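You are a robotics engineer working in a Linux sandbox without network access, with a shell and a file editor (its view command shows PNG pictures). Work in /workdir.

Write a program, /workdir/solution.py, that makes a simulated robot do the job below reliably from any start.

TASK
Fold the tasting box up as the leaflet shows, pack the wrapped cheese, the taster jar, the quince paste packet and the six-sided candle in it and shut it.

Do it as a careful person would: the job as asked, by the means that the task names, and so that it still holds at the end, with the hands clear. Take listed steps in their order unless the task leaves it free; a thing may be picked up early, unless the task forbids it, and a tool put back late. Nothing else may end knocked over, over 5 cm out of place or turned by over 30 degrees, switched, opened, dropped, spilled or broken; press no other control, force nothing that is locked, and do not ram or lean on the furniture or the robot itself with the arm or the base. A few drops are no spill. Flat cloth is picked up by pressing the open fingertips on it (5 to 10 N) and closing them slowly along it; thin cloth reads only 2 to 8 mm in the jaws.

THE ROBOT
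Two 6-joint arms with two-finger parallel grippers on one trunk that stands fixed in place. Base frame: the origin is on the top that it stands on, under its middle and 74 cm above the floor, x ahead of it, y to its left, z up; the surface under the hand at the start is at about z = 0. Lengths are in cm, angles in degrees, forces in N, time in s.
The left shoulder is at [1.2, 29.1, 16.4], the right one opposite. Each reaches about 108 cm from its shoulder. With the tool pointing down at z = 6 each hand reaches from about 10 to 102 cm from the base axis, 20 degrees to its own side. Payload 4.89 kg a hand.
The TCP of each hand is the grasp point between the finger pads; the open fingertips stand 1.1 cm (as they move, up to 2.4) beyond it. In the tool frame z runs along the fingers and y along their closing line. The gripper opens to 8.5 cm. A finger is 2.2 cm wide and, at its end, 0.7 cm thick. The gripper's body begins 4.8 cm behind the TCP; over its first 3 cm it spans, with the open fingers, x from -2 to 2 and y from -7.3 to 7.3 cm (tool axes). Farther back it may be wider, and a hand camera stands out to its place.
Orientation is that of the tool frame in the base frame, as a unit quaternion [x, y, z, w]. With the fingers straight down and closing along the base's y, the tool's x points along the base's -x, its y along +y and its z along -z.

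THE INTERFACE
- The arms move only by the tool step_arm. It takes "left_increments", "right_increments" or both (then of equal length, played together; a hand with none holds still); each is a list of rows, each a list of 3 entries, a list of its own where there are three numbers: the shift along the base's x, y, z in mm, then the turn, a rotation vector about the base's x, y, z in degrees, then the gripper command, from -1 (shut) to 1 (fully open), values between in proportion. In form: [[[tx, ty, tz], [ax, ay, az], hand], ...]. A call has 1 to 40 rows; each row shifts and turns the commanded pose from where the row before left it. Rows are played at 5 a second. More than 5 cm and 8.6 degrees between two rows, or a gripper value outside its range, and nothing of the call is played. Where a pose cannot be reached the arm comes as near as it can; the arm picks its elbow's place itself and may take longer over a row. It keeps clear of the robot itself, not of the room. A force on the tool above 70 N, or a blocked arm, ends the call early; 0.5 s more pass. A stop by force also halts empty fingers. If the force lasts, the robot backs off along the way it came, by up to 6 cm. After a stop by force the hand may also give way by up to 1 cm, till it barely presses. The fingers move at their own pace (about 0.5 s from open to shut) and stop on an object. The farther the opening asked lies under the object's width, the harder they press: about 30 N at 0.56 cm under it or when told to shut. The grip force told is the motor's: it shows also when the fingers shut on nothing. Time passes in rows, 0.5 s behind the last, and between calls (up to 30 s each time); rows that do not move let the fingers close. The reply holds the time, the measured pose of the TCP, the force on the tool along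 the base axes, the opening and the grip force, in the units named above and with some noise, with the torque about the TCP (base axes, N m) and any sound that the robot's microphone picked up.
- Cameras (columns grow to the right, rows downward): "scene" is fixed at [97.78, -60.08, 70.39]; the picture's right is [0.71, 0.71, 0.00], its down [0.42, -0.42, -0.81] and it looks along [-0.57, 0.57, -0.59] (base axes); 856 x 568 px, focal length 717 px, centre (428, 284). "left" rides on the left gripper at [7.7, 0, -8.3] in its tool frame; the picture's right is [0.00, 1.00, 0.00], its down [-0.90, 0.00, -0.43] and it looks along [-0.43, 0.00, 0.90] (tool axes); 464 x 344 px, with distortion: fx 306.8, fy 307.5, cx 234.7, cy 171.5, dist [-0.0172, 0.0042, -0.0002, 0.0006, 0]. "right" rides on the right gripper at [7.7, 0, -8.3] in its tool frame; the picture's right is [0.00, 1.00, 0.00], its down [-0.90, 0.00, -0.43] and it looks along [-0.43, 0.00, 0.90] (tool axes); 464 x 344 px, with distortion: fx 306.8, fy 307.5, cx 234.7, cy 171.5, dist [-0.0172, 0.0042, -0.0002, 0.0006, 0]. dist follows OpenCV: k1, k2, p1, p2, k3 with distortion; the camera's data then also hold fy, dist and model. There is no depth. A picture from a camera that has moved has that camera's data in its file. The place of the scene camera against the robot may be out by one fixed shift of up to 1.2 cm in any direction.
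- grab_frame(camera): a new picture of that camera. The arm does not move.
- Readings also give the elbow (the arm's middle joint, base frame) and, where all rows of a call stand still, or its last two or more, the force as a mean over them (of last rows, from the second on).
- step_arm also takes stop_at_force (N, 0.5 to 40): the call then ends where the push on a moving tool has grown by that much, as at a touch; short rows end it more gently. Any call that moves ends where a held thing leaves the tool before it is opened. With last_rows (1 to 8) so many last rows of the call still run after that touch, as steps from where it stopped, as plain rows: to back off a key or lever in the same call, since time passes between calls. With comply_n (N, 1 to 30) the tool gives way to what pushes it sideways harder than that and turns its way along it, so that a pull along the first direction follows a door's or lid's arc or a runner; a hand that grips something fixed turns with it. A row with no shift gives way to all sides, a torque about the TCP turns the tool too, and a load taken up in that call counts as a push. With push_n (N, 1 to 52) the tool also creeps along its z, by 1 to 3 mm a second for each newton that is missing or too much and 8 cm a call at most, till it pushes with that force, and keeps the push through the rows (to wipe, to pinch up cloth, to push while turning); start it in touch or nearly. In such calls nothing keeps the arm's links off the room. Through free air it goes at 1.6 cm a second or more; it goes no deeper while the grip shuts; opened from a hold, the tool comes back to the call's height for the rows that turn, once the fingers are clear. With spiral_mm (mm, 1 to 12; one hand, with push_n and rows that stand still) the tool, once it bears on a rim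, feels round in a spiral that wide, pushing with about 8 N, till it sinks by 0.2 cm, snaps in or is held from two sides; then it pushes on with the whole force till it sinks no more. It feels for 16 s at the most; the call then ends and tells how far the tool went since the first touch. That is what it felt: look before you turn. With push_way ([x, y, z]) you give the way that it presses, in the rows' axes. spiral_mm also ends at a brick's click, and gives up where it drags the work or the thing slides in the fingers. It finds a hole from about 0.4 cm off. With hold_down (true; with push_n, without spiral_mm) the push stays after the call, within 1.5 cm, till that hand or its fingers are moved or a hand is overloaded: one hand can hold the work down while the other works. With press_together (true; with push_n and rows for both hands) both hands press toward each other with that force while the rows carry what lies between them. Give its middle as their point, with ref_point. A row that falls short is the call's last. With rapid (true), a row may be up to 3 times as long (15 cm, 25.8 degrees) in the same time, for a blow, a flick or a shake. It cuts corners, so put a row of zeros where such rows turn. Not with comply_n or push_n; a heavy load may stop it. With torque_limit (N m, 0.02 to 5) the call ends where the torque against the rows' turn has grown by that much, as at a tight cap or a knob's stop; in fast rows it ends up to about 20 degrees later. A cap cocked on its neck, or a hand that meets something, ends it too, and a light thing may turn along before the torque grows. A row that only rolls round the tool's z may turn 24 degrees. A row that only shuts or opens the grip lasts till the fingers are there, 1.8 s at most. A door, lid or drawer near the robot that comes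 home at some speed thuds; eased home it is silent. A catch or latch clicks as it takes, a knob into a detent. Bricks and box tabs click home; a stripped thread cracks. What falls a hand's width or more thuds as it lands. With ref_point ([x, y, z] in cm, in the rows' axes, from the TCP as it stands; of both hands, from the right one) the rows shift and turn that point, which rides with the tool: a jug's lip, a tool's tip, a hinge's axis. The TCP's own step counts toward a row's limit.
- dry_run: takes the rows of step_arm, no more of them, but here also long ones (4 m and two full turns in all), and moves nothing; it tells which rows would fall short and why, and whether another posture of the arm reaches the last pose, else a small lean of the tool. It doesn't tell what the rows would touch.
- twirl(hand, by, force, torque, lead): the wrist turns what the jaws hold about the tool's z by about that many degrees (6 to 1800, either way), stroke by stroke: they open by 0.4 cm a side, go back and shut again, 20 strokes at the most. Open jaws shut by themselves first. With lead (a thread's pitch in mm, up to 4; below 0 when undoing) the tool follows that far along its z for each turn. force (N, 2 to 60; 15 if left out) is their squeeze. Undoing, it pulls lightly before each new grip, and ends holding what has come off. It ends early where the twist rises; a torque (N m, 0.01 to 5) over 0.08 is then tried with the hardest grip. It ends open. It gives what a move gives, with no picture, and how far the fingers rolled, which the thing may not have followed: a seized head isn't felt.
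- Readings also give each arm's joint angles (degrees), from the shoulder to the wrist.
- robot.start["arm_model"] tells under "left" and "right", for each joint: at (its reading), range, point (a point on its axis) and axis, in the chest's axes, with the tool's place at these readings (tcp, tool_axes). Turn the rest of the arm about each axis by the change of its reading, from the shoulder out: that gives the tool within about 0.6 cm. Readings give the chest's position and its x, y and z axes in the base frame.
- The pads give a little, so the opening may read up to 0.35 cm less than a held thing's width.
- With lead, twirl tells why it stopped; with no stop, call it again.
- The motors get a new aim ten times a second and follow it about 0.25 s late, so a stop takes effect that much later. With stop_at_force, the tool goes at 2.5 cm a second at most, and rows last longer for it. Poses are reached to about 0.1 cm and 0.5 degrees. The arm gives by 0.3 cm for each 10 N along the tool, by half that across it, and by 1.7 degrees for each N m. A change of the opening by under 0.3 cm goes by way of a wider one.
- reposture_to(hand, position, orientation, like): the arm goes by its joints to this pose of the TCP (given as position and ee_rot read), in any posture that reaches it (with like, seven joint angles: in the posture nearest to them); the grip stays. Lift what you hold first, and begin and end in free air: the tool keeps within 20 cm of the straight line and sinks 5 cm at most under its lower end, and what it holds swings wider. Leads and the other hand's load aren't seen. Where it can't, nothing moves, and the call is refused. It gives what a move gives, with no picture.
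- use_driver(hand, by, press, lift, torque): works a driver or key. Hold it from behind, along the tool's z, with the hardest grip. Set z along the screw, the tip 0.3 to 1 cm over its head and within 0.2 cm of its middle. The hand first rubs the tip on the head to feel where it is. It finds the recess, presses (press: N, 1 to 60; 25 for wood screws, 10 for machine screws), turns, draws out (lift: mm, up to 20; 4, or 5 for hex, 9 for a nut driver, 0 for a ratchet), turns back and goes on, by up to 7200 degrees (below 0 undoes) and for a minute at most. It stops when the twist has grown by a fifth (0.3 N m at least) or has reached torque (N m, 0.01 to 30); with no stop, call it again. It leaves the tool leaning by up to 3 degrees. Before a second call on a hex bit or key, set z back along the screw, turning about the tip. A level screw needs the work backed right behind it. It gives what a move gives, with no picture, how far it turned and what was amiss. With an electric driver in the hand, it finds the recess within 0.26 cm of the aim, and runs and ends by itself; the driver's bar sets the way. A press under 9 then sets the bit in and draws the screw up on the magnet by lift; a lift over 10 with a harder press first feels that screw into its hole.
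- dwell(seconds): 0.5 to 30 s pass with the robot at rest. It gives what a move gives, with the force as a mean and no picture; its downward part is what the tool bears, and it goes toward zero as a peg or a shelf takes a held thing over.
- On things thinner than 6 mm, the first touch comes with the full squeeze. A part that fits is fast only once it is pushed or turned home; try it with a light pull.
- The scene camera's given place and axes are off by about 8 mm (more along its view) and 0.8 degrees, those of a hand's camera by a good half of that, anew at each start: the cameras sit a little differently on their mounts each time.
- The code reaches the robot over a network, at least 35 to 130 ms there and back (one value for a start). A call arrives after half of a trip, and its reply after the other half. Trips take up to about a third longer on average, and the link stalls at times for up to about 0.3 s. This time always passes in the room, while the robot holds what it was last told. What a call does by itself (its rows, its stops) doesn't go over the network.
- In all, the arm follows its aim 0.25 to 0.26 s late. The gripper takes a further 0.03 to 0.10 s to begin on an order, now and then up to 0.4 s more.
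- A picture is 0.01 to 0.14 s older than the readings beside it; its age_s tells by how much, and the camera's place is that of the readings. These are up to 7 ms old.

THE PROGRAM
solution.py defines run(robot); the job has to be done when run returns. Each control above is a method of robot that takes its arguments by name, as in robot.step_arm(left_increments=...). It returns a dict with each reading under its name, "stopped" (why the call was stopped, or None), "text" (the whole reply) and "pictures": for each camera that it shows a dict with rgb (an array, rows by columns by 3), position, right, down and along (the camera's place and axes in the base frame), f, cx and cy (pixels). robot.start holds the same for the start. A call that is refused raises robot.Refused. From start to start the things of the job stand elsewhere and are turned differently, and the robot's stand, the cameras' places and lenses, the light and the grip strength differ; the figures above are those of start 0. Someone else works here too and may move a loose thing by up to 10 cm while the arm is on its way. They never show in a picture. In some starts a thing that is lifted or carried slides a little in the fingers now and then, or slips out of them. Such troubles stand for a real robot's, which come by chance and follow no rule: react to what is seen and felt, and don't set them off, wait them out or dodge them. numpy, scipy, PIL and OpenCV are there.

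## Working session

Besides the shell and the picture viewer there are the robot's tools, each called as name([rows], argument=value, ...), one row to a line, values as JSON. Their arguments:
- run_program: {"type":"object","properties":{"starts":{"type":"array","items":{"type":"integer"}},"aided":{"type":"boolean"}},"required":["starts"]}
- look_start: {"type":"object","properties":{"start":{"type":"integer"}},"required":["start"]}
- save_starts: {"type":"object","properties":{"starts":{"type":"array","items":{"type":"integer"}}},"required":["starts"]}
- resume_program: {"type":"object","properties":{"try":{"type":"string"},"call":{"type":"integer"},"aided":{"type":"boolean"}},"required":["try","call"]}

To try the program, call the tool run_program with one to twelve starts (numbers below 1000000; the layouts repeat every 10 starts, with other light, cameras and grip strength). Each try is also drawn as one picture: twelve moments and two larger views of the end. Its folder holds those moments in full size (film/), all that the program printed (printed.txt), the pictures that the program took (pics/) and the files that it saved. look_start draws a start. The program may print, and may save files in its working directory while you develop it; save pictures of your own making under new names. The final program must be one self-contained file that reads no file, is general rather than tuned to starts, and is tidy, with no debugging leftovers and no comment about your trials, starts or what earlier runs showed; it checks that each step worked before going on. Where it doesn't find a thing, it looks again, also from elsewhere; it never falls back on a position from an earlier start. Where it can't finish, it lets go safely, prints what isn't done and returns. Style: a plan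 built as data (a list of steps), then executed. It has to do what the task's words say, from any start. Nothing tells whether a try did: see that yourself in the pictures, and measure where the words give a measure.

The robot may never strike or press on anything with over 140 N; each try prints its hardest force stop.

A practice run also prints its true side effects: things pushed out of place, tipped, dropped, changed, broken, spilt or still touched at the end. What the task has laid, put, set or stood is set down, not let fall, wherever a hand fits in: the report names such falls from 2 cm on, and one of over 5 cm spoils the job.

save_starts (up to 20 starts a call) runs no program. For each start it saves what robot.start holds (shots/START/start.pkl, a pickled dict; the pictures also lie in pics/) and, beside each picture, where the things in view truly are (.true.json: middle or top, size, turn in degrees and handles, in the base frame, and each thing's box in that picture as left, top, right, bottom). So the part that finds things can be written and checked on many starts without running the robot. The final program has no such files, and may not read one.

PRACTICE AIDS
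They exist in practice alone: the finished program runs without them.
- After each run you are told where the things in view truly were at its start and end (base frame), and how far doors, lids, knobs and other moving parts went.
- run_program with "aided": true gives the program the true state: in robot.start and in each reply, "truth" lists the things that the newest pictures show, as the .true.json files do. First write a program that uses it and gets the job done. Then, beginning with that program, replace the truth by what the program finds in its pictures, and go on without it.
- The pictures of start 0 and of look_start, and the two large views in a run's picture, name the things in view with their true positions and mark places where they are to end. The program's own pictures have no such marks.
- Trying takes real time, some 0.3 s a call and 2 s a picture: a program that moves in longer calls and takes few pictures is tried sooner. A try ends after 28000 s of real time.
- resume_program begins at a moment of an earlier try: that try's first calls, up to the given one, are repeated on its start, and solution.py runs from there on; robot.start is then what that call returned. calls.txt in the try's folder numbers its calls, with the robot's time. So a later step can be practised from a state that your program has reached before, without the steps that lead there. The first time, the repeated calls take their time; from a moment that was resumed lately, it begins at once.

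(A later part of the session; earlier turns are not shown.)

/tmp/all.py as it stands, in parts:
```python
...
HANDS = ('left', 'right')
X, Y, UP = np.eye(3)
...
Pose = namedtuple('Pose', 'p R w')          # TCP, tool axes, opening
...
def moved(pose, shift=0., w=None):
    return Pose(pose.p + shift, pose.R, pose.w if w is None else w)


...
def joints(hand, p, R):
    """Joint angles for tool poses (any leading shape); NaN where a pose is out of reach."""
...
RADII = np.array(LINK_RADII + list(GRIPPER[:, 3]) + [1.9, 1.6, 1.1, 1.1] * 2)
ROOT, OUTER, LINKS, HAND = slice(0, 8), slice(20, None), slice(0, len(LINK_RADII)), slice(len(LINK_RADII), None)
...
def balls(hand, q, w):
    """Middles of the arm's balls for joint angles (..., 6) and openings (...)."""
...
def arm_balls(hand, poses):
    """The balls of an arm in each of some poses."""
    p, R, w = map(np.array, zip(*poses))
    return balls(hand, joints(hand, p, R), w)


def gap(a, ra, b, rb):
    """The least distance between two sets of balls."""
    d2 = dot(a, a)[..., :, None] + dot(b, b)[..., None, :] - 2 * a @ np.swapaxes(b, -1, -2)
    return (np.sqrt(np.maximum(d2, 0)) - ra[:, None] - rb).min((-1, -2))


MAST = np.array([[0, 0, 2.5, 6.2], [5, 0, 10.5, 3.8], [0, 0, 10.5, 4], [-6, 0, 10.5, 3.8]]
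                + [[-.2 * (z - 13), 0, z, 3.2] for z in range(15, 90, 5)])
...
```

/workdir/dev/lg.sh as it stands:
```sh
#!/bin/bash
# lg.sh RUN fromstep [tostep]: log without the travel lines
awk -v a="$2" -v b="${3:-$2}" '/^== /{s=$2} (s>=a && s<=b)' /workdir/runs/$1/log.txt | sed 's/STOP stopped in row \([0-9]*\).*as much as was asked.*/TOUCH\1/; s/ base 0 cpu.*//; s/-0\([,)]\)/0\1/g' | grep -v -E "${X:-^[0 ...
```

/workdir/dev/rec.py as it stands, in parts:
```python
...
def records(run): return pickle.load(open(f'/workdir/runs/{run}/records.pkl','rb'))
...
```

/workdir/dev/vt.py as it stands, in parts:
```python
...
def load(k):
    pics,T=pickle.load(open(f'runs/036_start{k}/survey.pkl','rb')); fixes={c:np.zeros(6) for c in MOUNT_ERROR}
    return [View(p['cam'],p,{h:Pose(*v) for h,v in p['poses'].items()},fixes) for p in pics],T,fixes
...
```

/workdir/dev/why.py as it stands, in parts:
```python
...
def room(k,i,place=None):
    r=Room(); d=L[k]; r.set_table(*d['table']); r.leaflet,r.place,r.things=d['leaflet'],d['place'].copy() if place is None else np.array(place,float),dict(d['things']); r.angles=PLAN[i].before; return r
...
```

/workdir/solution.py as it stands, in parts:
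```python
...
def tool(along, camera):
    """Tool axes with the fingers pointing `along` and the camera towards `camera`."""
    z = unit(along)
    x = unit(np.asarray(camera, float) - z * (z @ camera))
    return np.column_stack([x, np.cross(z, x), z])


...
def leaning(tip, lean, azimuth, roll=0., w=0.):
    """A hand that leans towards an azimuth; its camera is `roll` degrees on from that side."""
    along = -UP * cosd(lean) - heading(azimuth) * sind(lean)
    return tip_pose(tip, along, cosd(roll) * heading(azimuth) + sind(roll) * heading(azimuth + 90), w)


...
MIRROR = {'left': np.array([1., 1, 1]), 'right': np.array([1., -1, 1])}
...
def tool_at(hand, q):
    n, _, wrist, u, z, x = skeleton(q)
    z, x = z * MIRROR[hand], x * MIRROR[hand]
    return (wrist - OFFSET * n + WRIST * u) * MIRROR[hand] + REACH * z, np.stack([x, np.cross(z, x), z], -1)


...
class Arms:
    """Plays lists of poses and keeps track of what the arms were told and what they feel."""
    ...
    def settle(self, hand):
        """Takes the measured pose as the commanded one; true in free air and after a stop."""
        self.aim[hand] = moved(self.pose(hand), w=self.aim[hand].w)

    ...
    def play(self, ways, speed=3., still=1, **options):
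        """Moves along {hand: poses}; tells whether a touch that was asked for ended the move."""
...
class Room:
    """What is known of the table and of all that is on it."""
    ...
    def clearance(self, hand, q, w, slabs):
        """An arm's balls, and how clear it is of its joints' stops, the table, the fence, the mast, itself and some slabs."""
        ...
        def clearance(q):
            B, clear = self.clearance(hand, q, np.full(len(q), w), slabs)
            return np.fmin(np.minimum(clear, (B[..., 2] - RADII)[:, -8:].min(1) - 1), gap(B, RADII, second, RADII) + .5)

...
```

```bash
cd /workdir && dev/lg.sh 039_start6 1 | tail -12; cat > /tmp/q.py <<'E'
exec(open('/workdir/dev/rec.py').read().split("if __name__")[0])
rec=records('039_start6')[12]; P={h:Pose(*v) for h,v in rec['views'][0][2].items()}
for dz in (0,-5.6):
    B={h:arm_balls(h,[moved(P[h],dz*UP*(h=='right'))])[0] for h in HANDS}; print({h:joints(h,*moved(P[h],dz*UP*(h=='right'))[:2]) for h in HANDS},P['left'].p,P['right'].p)
    D=np.linalg.norm(B['left'][:,None]-B['right'],axis=2)-RADII[:,None]-RADII; print(D.min(),np.unravel_index(D.argmin(),D.shape),[gap(B[h],RADII,MAST[:,:3],MAST[:,3]) for h in HANDS],[gap(B[h][OUTER],RADII[OUTER],B[h][ROOT],RADII[ROOT]) for h in HANDS])
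    print(B['right'][...,2]-RADII)
E
python3 /tmp/q.py; grep -rh -i -o "row [0-9]*[^;]*meet[^;]*;[^;]*" runs/*/printed.txt | head -3 | cut -c1-400; grep -rh -i "short" runs/*/printed.txt | head -5 | cut -c1-500
```

```text
82 169s hold_down<start R4 tip(4.03,-3.28,2.66) w0.02 F(-1,-1,1) |   
83 172s touch<hold_down R13 tip(4.02,-3.28,2.67) w0.02 F(0,1,0) |   
   RETREAT <run_path>.Trouble: the holding hand felt no card
84 173s retreat<retreat R2 tip(4.02,-3.28,2.67) w0.02 F(0,0,0) |   
85 175s back_off<retreat R4 tip(3.89,-7.42,7.16) w0.02 F(-1,1,0) |   
   SEE#13 True err (-0.03,0.03,0.20) 
   CHOICE left 1 4.0 cpu 0
   SEE#14 True err (-0.06,0.08,0.20) 
96 184s hold_down<start R4 tip(3.95,-3.55,2.58) w0.02 F(-1,0,0) |   
97 188s touch<hold_down R13 tip(3.94,-3.53,2.59) w0.02 F(0,1,0) |   
   RETREAT <run_path>.Trouble: the holding hand felt no card
LEFT 18
{'left': array([ 62.16,   4.31, 103.84, 108.15,  90.11, 112.98]), 'right': array([ 26.91,  18.96, 111.01, 109.78,  52.17, 148.88])} [17.75 -8.84 22.36] [34.81  4.29 10.01]
6.312806781872587 (np.int64(31), np.int64(6)) [np.float64(11.246107540308348), np.float64(18.504730834945907)] [np.float64(27.99364716830846), np.float64(25.746469008144008)]
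[-1.61 10.89 10.09 10.09 16.93 22.67 28.42 34.16 39.9  45.64 50.78 50.78 50.78 49.24 46.09 42.94 39.79 36.64 33.5  30.35 27.   27.   27.   27.52 26.14 24.76 25.45 21.65 18.14 15.01 12.24 14.47 16.37
 15.97 14.36 15.43 12.08  9.36  7.89  9.39  9.52  9.08  7.74]
{'left': array([ 62.16,   4.31, 103.84, 108.15,  90.11, 112.98]), 'right': array([ 26.91,  24.64, 113.55, 118.  ,  52.17, 148.88])} [17.75 -8.84 22.36] [34.81  4.29 10.01]
3.8768326171672607 (np.int64(26), np.int64(12)) [np.float64(11.246107540308348), np.float64(18.504730834945907)] [np.float64(27.99364716830846), np.float64(24.927857020353944)]
[-1.61 10.89 10.09 10.09 16.71 22.23 27.75 33.26 38.78 44.3  49.22 49.22 49.22 47.17 43.52 39.86 36.21 32.56 28.91 25.25 21.4  21.4  21.4  21.92 20.54 19.16 19.85 16.05 12.54  9.41  6.64  8.87 10.77
 10.37  8.76  9.83  6.48  3.76  2.29  3.79  3.92  3.48  2.14]
row 11 (row 11: the arm would meet the other arm; short by 0.6 cm and 6.0 degrees)']
TEXT ['left hand out of reach, approached as far as the arm can: row 11 (row 11: joint 6 at its end (1 is at the shoulder); short by 0.1 cm and 4.0 degrees)']
TEXT ['left hand out of reach, approached as far as the arm can: row 11 (row 11: the arm would meet the other arm; short by 0.6 cm and 6.0 degrees)']
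left hand would fall short: row 1, 2 (row 1: joint 6 at its end (1 is at the shoulder); short by 2.8 cm and 38.0 degrees; another posture of the arm reaches the last pose)
short right 0.8314659524681774
short left 0.3315153462151968
```

View /workdir/runs/039_start6/film.png

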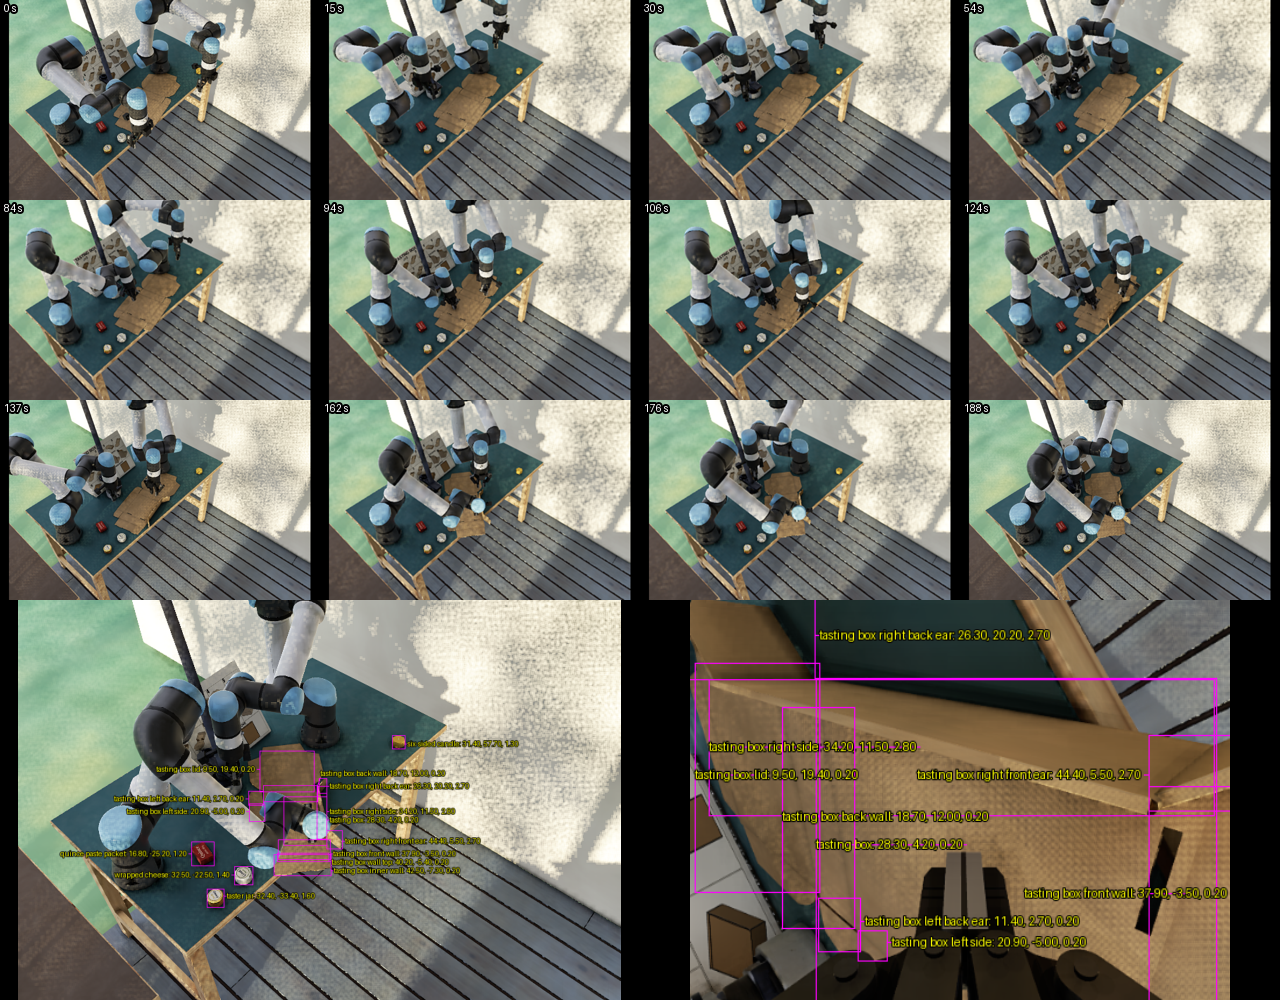

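```bash
cd /workdir && cat > dev/k1.py <<'E'
import pickle
def run(robot):
    A=Arms(robot); rnd=np.random.default_rng(1); room=Room(); room.fence=(-99,99)
    A.play({h:[moved(A.aim[h],(35-A.aim[h].p[2])*UP)] for h in HANDS})
    A.play({h:[Pose(np.array([40,35,35])*MIRROR[h],tool(-UP,-X),0.)] for h in HANDS},still=3)
    for h in HANDS: A.settle(h)
    q0={h:joints(h,*A.aim[h][:2]) for h in HANDS}; out=[]
    def dry(Q):
        kw={}
        for h in HANDS:
            P,R=tool_at(h,Q[h]); P=np.vstack([A.aim[h].p[None],P]); R=np.concatenate([A.aim[h].R[None],R])
            kw[h+'_increments']=[[list((P[i+1]-P[i])*10),list(Rotation.from_matrix(R[i+1]@R[i].T).as_rotvec(degrees=True)),-1.] for i in range(len(P)-1)]
        return robot.dry_run(**kw)['text']
    a={'left':np.array([62.16,4.31,103.84,108.15,90.11,112.98]),'right':np.array([26.91,18.96,111.01,109.78,52.17,148.88])}; b=np.array([26.91,26,114,120,52.17,148.88])
    Q={'left':np.vstack([np.linspace(q0['left'],a['left'],9)[1:],[a['left']]*28]),'right':np.vstack([[q0['right']]*8,np.linspace(q0['right'],a['right'],9)[1:],np.linspace(a['right'],b,20)])}
    print(dry(Q)[:600])
    while len(out)<550:
        c=np.array([rnd.uniform(15,55),rnd.uniform(-25,25),0]); q={}
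        for h in HANDS:
            p=leaning(c+[*rnd.uniform(-14,14,2),rnd.uniform(3,22)],rnd.uniform(0,50),rnd.uniform(0,360),rnd.uniform(0,360)); q[h]=joints(h,p.p,p.R)
        if not all(np.isfinite(v).all() for v in q.values()): continue
        t=np.linspace(0,1,200); first=HANDS[rnd.integers(2)]
        T={h:np.clip(2*t-(h!=first),0,1) for h in HANDS}; Q={h:q0[h]+T[h][:,None]*(q[h]-q0[h]) for h in HANDS}
        B,clear=zip(*(room.clearance(h,Q[h],np.zeros(200),[]) for h in HANDS)); g=np.minimum(gap(B[0],RADII,B[1],RADII),np.minimum(*[gap(b,RADII,MAST[:,:3],MAST[:,3]) for b in B]))
        if g.min()>-1.5: continue
        i1=np.argmax(g<8); i2=np.argmax(g<-3) if g.min()<-3 else g.argmin()
        if i1<20 or min(c[:i1].min() for c in clear)<1 or (i1<100 and rnd.random()<.7): continue
        idx=np.concatenate([np.linspace(0,i1,15)[1:],np.linspace(i1,i2,27)[1:]])
        Q={h:np.column_stack([np.interp(idx,range(200),Q[h][:,j]) for j in range(6)]) for h in HANDS}
        try: out.append((Q,dry(Q)))
        except robot.Refused as e: out.append((Q,'REFUSED '+str(e)))
    pickle.dump(out,open('probe.pkl','wb'))
E
cat src/[a-e]*.py dev/k1.py > solution.py
```

```text
(no output)
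```

run_program(starts=[6], aided=true)

```text
start 6: the program ran to its end; ended at 101 s after 553 calls; force stops 0; side effects: none; picture: runs/040_start6/film.png
truly, at the start (base frame, cm): tasting box middle [24.5, 4.2, 0.2], turned 14.0 degrees; wrapped cheese middle [32.5, -22.5, 1.4], turned 180.0 degrees; taster jar middle [32.4, -33.4, 1.6], turned -11.0 degrees; quince paste packet middle [16.8, -25.2, 1.2], turned 166.0 degrees; six-sided candle middle [31.4, 57.7, 1.3], turned -137.0 degrees; tasting box right side middle [35.9, 7.0, 0.2], turned to 0.0 degrees (shut 90.0, open 0.0); tasting box right back ear middle [33.0, 18.9, 0.2], turned to 0.0 degrees (shut 90.0, open 0.0)
truly, at the end (base frame, cm): tasting box middle [24.5, 4.2, 0.2], turned 14.0 degrees; wrapped cheese middle [32.5, -22.5, 1.4], turned 180.0 degrees; tasting box inside top [24.4, 4.4, 0.3], turned 14.0 degrees; taster jar middle [32.4, -33.4, 1.6], turned -11.0 degrees; quince paste packet middle [16.8, -25.2, 1.2], turned 166.0 degrees; six-sided candle middle [31.4, 57.7, 1.3], turned -137.0 degrees; tasting box right lid wing middle [29.1, 30.5, 0.2], turned to 0.0 degrees (shut 90.0, open 0.0); tasting box right back ear middle [33.0, 18.9, 0.2], turned to 0.0 degrees (shut 90.0, open 0.0); tasting box lid middle [18.7, 27.6, 0.2], turned to 0.0 degrees (shut 90.0, open 0.0); tasting box inner wall middle [28.8, -13.5, 0.2], turned to -0.0 degrees (shut 90.0, open 0.0); tasting box lid flap middle [16.0, 38.7, 0.2], turned to 0.0 degrees (shut 90.0, open 0.0); tasting box back wall middle [21.5, 16.2, 0.2], turned to -0.0 degrees (shut 90.0, open 0.0); tasting box wall top middle [28.1, -10.7, 0.2], turned to -0.0 degrees (shut 90.0, open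 0.0); tasting box right side middle [35.9, 7.0, 0.2], turned to 0.0 degrees (shut 90.0, open 0.0)
truly, parts that move: tasting box right side turns from 90 (shut) to 0 (open) degrees: 0 at the start, 0 to 0 on the way, 0 at the end; tasting box right back ear turns from 90 (shut) to 0 (open) degrees: 0 at the start, 0 to 0 on the way, 0 at the end; tasting box right lid wing turns from 90 (shut) to 0 (open) degrees: 0 at the start, 0 to 0 on the way, 0 at the end; tasting box lid turns from 90 (shut) to 0 (open) degrees: 0 at the start, 0 to 0 on the way, 0 at the end; tasting box inner wall turns from 90 (shut) to 0 (open) degrees: -0 at the start, -0 to -0 on the way, -0 at the end; tasting box lid flap turns from 90 (shut) to 0 (open) degrees: 0 at the start, 0 to 0 on the way, 0 at the end; tasting box back wall turns from 90 (shut) to 0 (open) degrees: -0 at the start, -0 to -0 on the way, -0 at the end; tasting box wall top turns from 90 (shut) to 0 (open) degrees: -0 at the start, -0 to -0 on the way, -0 at the end
right hand would fall short: row 33, 34, 35, 36 (row 33: the arm would meet the other arm; short by 0.4 cm and 0.0 degrees; another posture of the arm reaches the last pose)
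```

```bash
cd /workdir; cat > dev/k2.py <<'E'
exec(open('/workdir/dev/rec.py').read().split("if __name__")[0])
import collections
out=pickle.load(open('/workdir/runs/040_start6/probe.pkl','rb')); C=collections.Counter(); S=[]
for Q,t in out:
    m=re.findall(r'\(row (\d+): ([^;]*);',t); m=sorted((int(a),b) for a,b in m); C[m[0][1] if m else t[:40]]+=1
    S.append((Q,m[0][0] if m else 41,m[0][1] if m else ''))
print(C)
NM=['base','sh','hous1','hous2']+['up']*6+['el1','el2','el3']+['fore']*7+['w1']*3+['w2']*3+['w3','fl','g1','g2','g3','cam','camarm','box','box']+['kn','fi','fi','fi']*2
G=collections.defaultdict(list)
for Q,r,why in S:
    if r<=14 or not ('other arm' in why or why==''): continue
    i=min(r,40)-1; B=[balls(h,Q[h][i],np.array(0.)) for h in HANDS]; D=np.linalg.norm(B[0][:,None]-B[1],axis=2)-RADII[:,None]-RADII
    a,b=np.unravel_index(D.argmin(),D.shape)
    if D.min()<8: G[tuple(sorted((NM[a],NM[b])))].append((round(float(D.min()),1)) if why else f'ok{D.min():.1f}')
for k,v in sorted(G.items(),key=lambda kv:-len(kv[1])): print(k,sorted([x for x in v if not isinstance(x,str)])[::-1],sum(isinstance(x,str) for x in v))
print([round(float(min(gap(balls(h,Q[h][r-1],np.array(0.)),RADII,MAST[:,:3],MAST[:,3]) for h in HANDS)),1) for Q,r,why in S if why and 'other arm' not in why][:80])
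E
python3 dev/k2.py | cut -c1-260
```

```text
Counter({'the arm would meet the other arm': 409, 'every row is in reach': 134, "the arm would meet the robot's body": 7})
('w2', 'w3') [0.9, 0.8, 0.1, -0.1, -0.2, -0.2, -0.3, -0.4, -0.4, -0.4, -0.5, -0.5, -0.5, -0.6, -0.6, -0.6, -0.7, -0.7, -0.7, -0.7, -0.7, -0.7, -0.8, -0.8, -0.8, -0.8, -0.9, -0.9, -0.9, -0.9, -0.9, -0.9, -1.0, -1.0, -1.0, -1.0, -1.0, -1.0, -1.0, -1.1, -1.1, -1.
('cam', 'fl') [-0.6, -0.7, -0.8, -1.3, -1.3, -1.4, -1.4, -1.4, -1.4, -1.5, -1.5, -1.5, -1.5, -1.5, -1.6, -1.6, -1.6, -1.7, -1.7, -1.7, -1.7, -1.8, -1.9, -1.9, -1.9, -2.0, -2.2] 0
('box', 'w3') [-0.2, -0.3, -0.4, -0.5, -0.6, -0.7, -0.8, -0.8, -0.9, -0.9, -1.0, -1.1, -1.1, -1.2, -1.2, -1.2, -1.3, -1.4, -1.6, -1.6, -1.6, -1.7, -1.7] 1
('fl', 'w3') [-0.3, -0.3, -0.4, -0.4, -0.4, -0.4, -0.5, -0.5, -0.6, -0.6, -0.8, -0.8, -0.8, -0.9, -0.9, -0.9, -1.0, -1.0, -1.0, -1.1, -1.1, -1.2, -1.2, -1.2] 0
('kn', 'w3') [0.2, -0.1, -0.2, -0.2, -0.3, -0.3, -0.4, -0.4, -0.5, -0.5, -0.5, -0.5, -0.6, -0.6, -0.6, -0.7, -0.9, -0.9, -0.9, -1.0, -1.0, -1.1, -1.1] 0
('cam', 'w3') [-0.5, -1.0, -1.0, -1.0, -1.1, -1.1, -1.2, -1.3, -1.3, -1.3, -1.4, -1.4, -1.4, -1.5, -1.6, -1.6, -1.7, -1.8, -1.9, -2.0, -2.0] 0
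('fl', 'kn') [0.1, -0.1, -0.2, -0.3, -0.3, -0.4, -0.4, -0.4, -0.5, -0.5, -0.5, -0.7, -0.7, -0.8, -0.8, -0.9, -0.9, -0.9, -1.3, -1.3] 0
('cam', 'g3') [-2.1, -2.2, -2.5, -3.3] 15
('cam', 'g1') [-0.6, -1.0, -1.1, -1.6, -1.7, -1.9, -2.4, -2.6, -3.5] 10
('g1', 'w3') [0.0, -0.1, -0.2, -0.2, -0.3, -0.3, -0.4, -0.4, -0.5, -0.5, -0.6, -0.6, -0.6, -0.8, -0.9, -0.9, -1.3] 0
('cam', 'g2') [0.2, -2.1, -3.0, -3.1, -3.2] 11
('g2', 'kn') [-1.3, -1.6, -1.8, -1.9, -1.9, -1.9, -1.9, -2.0, -2.1, -3.3] 6
('cam', 'kn') [-1.0, -1.1, -2.6, -3.3] 11
('fl', 'w2') [-0.0, -0.4, -0.7, -0.9, -0.9, -1.0, -1.0, -1.1, -1.1, -1.1, -1.2, -1.2, -1.6, -1.7, -1.7] 0
('g1', 'kn') [-0.2, -0.2, -0.4, -0.7, -1.0, -1.3, -1.3, -2.7, -2.9, -2.9] 4
('box', 'cam') [-1.4, -2.0, -2.6] 11
('cam', 'fi') [-1.0, -1.1, -1.9, -2.0] 9
('cam', 'w1') [1.6, 1.3, 0.7, 0.4, 0.2, -0.0, -0.2, -0.6, -0.7, -0.8, -1.2, -1.8] 0
('box', 'fl') [-0.9, -0.9, -0.9, -1.0, -1.2, -1.3, -1.5, -1.5, -1.7, -1.8, -1.8, -2.1] 0
('box', 'g1') [-1.0, -1.1, -1.2, -1.5, -1.6, -1.6, -1.7, -2.0, -2.3, -2.7] 1
('g3', 'kn') [-3.1, -3.3] 8
('kn', 'w2') [0.8, -0.4, -0.5, -0.7, -0.8, -0.9, -1.1, -1.1, -1.1, -1.5] 0
('box', 'g3') [-2.5] 8
('g1', 'w2') [-0.2, -0.6, -0.8, -0.9, -1.0, -1.0, -1.2, -1.4] 0
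('cam', 'cam') [-2.2] 7
('hous2', 'kn') [1.4, 1.4, 1.2, 1.1, 0.9, 0.5, 0.4, -0.2] 0
('box', 'kn') [-2.1] 6
('w1', 'w2') [1.3, 0.8, 0.7, 0.4, -0.4, -0.7, -1.2] 0
('fi', 'kn') [-0.1] 6
('box', 'g2') [-1.4, -1.7, -1.9] 3
('w3', 'w3') [-0.3, -0.5, -0.8, -1.1, -1.2] 0
('cam', 'w2') [-1.0, -1.3, -1.8, -1.8, -2.1] 0
('g2', 'w3') [-0.2, -0.2, -0.2, -0.5, -0.7] 0
('box', 'fi') [-0.4, -2.0, -2.5] 2
('fi', 'w3') [-0.1, -0.3, -0.3, -0.3, -0.7] 0
('up', 'w3') [0.6, 0.4, 0.0, -0.0] 1
('g3', 'g3') [] 4
('box', 'w1') [0.8, 0.3, -0.5, -3.2] 0
('box', 'hous2') [0.0, -0.7, -0.8] 0
('cam', 'up') [0.6, -0.2, -0.3] 0
('box', 'w2') [-1.0, -1.2, -1.7] 0
('camarm', 'kn') [-1.8, -2.2] 1
('g2', 'w2') [-0.4, -0.6, -0.9] 0
('fi', 'g3') [] 3
('cam', 'hous2') [0.5, 0.4] 1
('fi', 'g2') [-1.6] 1
('g3', 'w3') [-0.8, -1.2] 0
('kn', 'up') [1.5, 1.1] 0
('box', 'box') [] 2
('kn', 'w1') [-0.0, -1.3] 0
('box', 'up') [1.1] 0
('fl', 'g1') [-0.2] 0
('fi', 'hous2') [-0.1] 0
('fl', 'w1') [-1.2] 0
('up', 'w2') [-1.1] 0
('kn', 'kn') [] 1
('fore', 'w3') [-1.0] 0
('camarm', 'w3') [-0.7] 0
('fi', 'fi') [] 1
('fi', 'w2') [-0.2] 0
('fl', 'fl') [-1.2] 0
[0.5, -2.1, -3.1, -3.3, -3.5, -3.2, 17.1]
```

```bash
cd /workdir && python3 - <<'E'
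s=open('dev/k1.py').read()
a=s.index("    a={'left'"); b=s.index("    while len(out)")
s=s[:a]+"    import collections; seen=collections.Counter(); kind=np.array([0,0,1,1]+[2]*6+[3]*3+[4]*7+[5]*3+[6]*20); tries=0\n"+s[b:]
s=s.replace("while len(out)<550:","while len(out)<200 and tries<14000:\n        tries+=1")
s=s.replace("c=np.array([rnd.uniform(15,55),rnd.uniform(-25,25),0])","c=np.array([rnd.uniform(10,45),rnd.uniform(-30,30),0])").replace("rnd.uniform(-14,14,2),rnd.uniform(3,22)","rnd.uniform(-18,18,2),rnd.uniform(3,35)")
s=s.replace("        t=np.linspace(0,1,200)","""        b=[balls(h,q[h],np.array(0.)) for h in HANDS]
        if gap(b[0],RADII,b[1][:23],RADII[:23])>0 and gap(b[1],RADII,b[0][:23],RADII[:23])>0 and min(gap(x,RADII,MAST[:,:3],MAST[:,3]) for x in b)>-1: continue
        t=np.linspace(0,1,200)""")
s=s.replace("        idx=np.conc","""        i=np.argmax(g<0); D=np.linalg.norm(B[0][i][:,None]-B[1][i],axis=2)-RADII[:,None]-RADII; k=min(kind[x] for x in np.unravel_index(D.argmin(),D.shape)) if D.min()<0 else 7
        if k==6 or seen[k]>=(50 if k in (3,7) else 28): continue
        seen[k]+=1
        idx=np.conc""").replace("(i1<100 and rnd.random()<.7)","False").replace("    pickle.dump","    print(seen,tries); pickle.dump")
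open('dev/k3.py','w').write(s)
E
cat src/[a-e]*.py dev/k3.py > solution.py
```

```text
(no output)
```

run_program(starts=[6], aided=true)

```text
start 6: the program ran to its end; ended at 61 s after 202 calls; force stops 0; side effects: none; picture: runs/041_start6/film.png
truly, at the start (base frame, cm): tasting box middle [24.5, 4.2, 0.2], turned 14.0 degrees; wrapped cheese middle [32.5, -22.5, 1.4], turned 180.0 degrees; taster jar middle [32.4, -33.4, 1.6], turned -11.0 degrees; quince paste packet middle [16.8, -25.2, 1.2], turned 166.0 degrees; six-sided candle middle [31.4, 57.7, 1.3], turned -137.0 degrees; tasting box right side middle [35.9, 7.0, 0.2], turned to 0.0 degrees (shut 90.0, open 0.0); tasting box right back ear middle [33.0, 18.9, 0.2], turned to 0.0 degrees (shut 90.0, open 0.0)
truly, at the end (base frame, cm): tasting box middle [24.5, 4.2, 0.2], turned 14.0 degrees; wrapped cheese middle [32.5, -22.5, 1.4], turned 180.0 degrees; tasting box inside top [24.4, 4.4, 0.3], turned 14.0 degrees; taster jar middle [32.4, -33.4, 1.6], turned -11.0 degrees; quince paste packet middle [16.8, -25.2, 1.2], turned 166.0 degrees; six-sided candle middle [31.4, 57.7, 1.3], turned -137.0 degrees; tasting box right lid wing middle [29.1, 30.5, 0.2], turned to 0.0 degrees (shut 90.0, open 0.0); tasting box right back ear middle [33.0, 18.9, 0.2], turned to 0.0 degrees (shut 90.0, open 0.0); tasting box lid middle [18.7, 27.6, 0.2], turned to 0.0 degrees (shut 90.0, open 0.0); tasting box lid flap middle [16.0, 38.7, 0.2], turned to 0.0 degrees (shut 90.0, open 0.0); tasting box inner wall middle [28.8, -13.5, 0.2], turned to -0.0 degrees (shut 90.0, open 0.0); tasting box back wall middle [21.5, 16.2, 0.2], turned to -0.0 degrees (shut 90.0,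 open 0.0); tasting box wall top middle [28.1, -10.7, 0.2], turned to -0.0 degrees (shut 90.0, open 0.0); tasting box right side middle [35.9, 7.0, 0.2], turned to 0.0 degrees (shut 90.0, open 0.0)
truly, parts that move: tasting box right side turns from 90 (shut) to 0 (open) degrees: 0 at the start, 0 to 0 on the way, 0 at the end; tasting box right back ear turns from 90 (shut) to 0 (open) degrees: 0 at the start, 0 to 0 on the way, 0 at the end; tasting box right lid wing turns from 90 (shut) to 0 (open) degrees: 0 at the start, 0 to 0 on the way, 0 at the end; tasting box lid turns from 90 (shut) to 0 (open) degrees: 0 at the start, 0 to 0 on the way, 0 at the end; tasting box lid flap turns from 90 (shut) to 0 (open) degrees: 0 at the start, 0 to 0 on the way, 0 at the end; tasting box inner wall turns from 90 (shut) to 0 (open) degrees: -0 at the start, -0 to -0 on the way, -0 at the end; tasting box back wall turns from 90 (shut) to 0 (open) degrees: -0 at the start, -0 to -0 on the way, -0 at the end; tasting box wall top turns from 90 (shut) to 0 (open) degrees: -0 at the start, -0 to -0 on the way, -0 at the end
Counter({7: 50, np.int64(3): 34, np.int64(1): 28, np.int64(5): 28, np.int64(2): 28, np.int64(4): 28, np.int64(0): 4}) 6758
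```

```bash
cd /workdir; sed -i 's/040_start6/041_start6/' dev/k2.py; sed -i '$d' dev/k2.py; cat >> dev/k2.py <<'E'
M=[]
for Q,r,why in S:
    if 'other arm' in why: continue
    for h in HANDS:
        B=balls(h,Q[h][min(r,40)-1],np.array(0.)); D=np.linalg.norm(B[:,None]-MAST[:,:3],axis=2)-RADII[:,None]-MAST[:,3]; a,b=np.unravel_index(D.argmin(),D.shape)
        if D.min()<9: M.append((int(MAST[b,2]),NM[a],round(float(D.min()),1),why[-4:] or 'ok'))
print(*[' '.join(map(str,m))+';' for m in sorted(M)])
E
python3 dev/k2.py | cut -c1-1500
```

```text
Counter({'the arm would meet the other arm': 158, "the arm would meet the robot's body": 21, 'every row is in reach': 16, 'joint 6 at its end (1 is at the shoulder)': 5})
('el3', 'w3') [4.4, 3.4, 3.0, 2.6, 2.5, 2.5, 2.0, 2.0, 1.9, 1.9, 1.8, 1.7, 1.6, 1.5, 1.3, 0.3, 0.2, -0.0, -0.5, -0.6] 0
('w1', 'w2') [3.1, 2.0, 1.8, 1.7, 1.6, 1.4, 1.0, 0.8, 0.5, 0.3, 0.1, -0.1, -0.2, -0.7, -3.3] 0
('up', 'w3') [4.4, 4.3, 3.2, -0.1, -0.2, -0.9, -1.0, -1.2, -2.0] 2
('cam', 'up') [2.8, 2.0, 0.8, 0.6, -0.7, -1.6, -1.9, -2.1, -2.6] 0
('box', 'hous2') [1.7, 0.7, 0.0, -0.6, -1.0, -1.2, -1.5] 1
('cam', 'hous2') [-0.4, -1.0, -1.1, -1.1, -1.1, -1.3] 1
('kn', 'w1') [0.8, 0.5, 0.5, 0.4, 0.3, -0.1, -1.1] 0
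('hous2', 'kn') [0.7, 0.6, 0.2, -0.5, -0.8] 1
('el3', 'w2') [1.7, 1.6, 1.2, 0.3, -0.2, -0.5] 0
('fi', 'hous2') [1.8, 1.7, 1.4, 1.0, 0.9, 0.6] 0
('kn', 'up') [0.7, 0.6, -0.9, -1.7] 1
('cam', 'w1') [1.7, 0.6, 0.1, -0.1, -0.8] 0
('cam', 'fore') [1.3, 0.1, -1.1, -1.2] 0
('up', 'w2') [1.3, -0.9, -1.2] 0
('fi', 'w1') [2.3, 2.0, 1.0] 0
('box', 'up') [2.6, 1.2, 1.1] 0
('g1', 'w1') [-0.2, -0.7, -3.2] 0
('fore', 'w3') [-0.6, -0.7, -1.0] 0
('fore', 'w2') [1.0, 0.1, -0.2] 0
('cam', 'w3') [1.1, 0.6] 0
('fi', 'w3') [0.5, -0.5] 0
('cam', 'hous1') [0.4, -0.2] 0
('el3', 'fl') [2.4, 1.5] 0
('fore', 'g1') [-0.8, -1.4] 0
('fl', 'fore') [-0.8, -0.9] 0
('cam', 'sh') [-0.6, -1.7] 0
('box', 'box') [-1.7] 0
('fi', 'w2') [0.5] 0
('fl', 'up') [-1.0] 0
('w1', 'w3') [-3.3] 0
('g1', 'w2') [1.1] 0
('cam', 'w2') [-3.4] 0
('fi', 'up') [2.5] 0
('hous1', 'kn') [1.2] 0
('kn', 'w2') [] 1
('cam', 'el2') [0.6] 0
('fore', 'kn') [-0.2] 0
('fl', 'kn') [0.2] 0
('fl', 'hous2') [1.2] 0
('hous2', 'w2') [-1.2] 0
('box', 'el3') [-0.6] 0
('fi', 'fore') [0.9] 0
('box', 'fore') [-1.7] 0
('g2', 'w1') [1.5] 0
('box', 'w1') [0.5] 0
('el1', 'fl') [0.6] 0
('kn', 'sh') [-3.8] 0
('fi', 'sh') [-0.5] 0
('cam', 'el3') [0.9] 0
('w2', 'w3') [0.9] 0
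2 fi 5.1 body; 10 cam -3.4 ok; 10 fi -3.3 ok; 10 fi 8.4 der); 10 kn -3.4 ok; 10 kn -2.5 ok; 10 kn -2.1 der); 10 kn -1.6 body; 10 kn -1.6 ok; 20 cam -3.1 body; 20 cam -2.9 body; 20 kn -2.8 body; 20 kn -2.2 body; 25 box -3.4 ok; 25 box -3.1 body; 25 cam -2.2 body; 25 kn -2.0 body; 25 kn -2.0 body; 30 cam -2.8 body; 30 kn -2.9 body; 35 w2 -3.4 body; 35 w2 -3.4 ok; 35 w2 -3.1 ok; 40 el3 1.1 body; 40 fl -3.0 body; 40 g3 -3.4 body; 40 w2 -3.0 ok; 40 w2 -1.6 ok; 40 w3 -2.7 der); 45 box -2.0 ok; 45 w2 -3.3 ok; 45 w2 -3.2 body; 45 w2 -2.7 body; 45 w3 -3.3 ok; 50 el3 3.6 der); 50 el3 8.8 der); 50 w2 -3.7 ok; 50 w3 -1.5 ok; 55 w2 -3.1 ok; 55 w3 -3.1 body;
```

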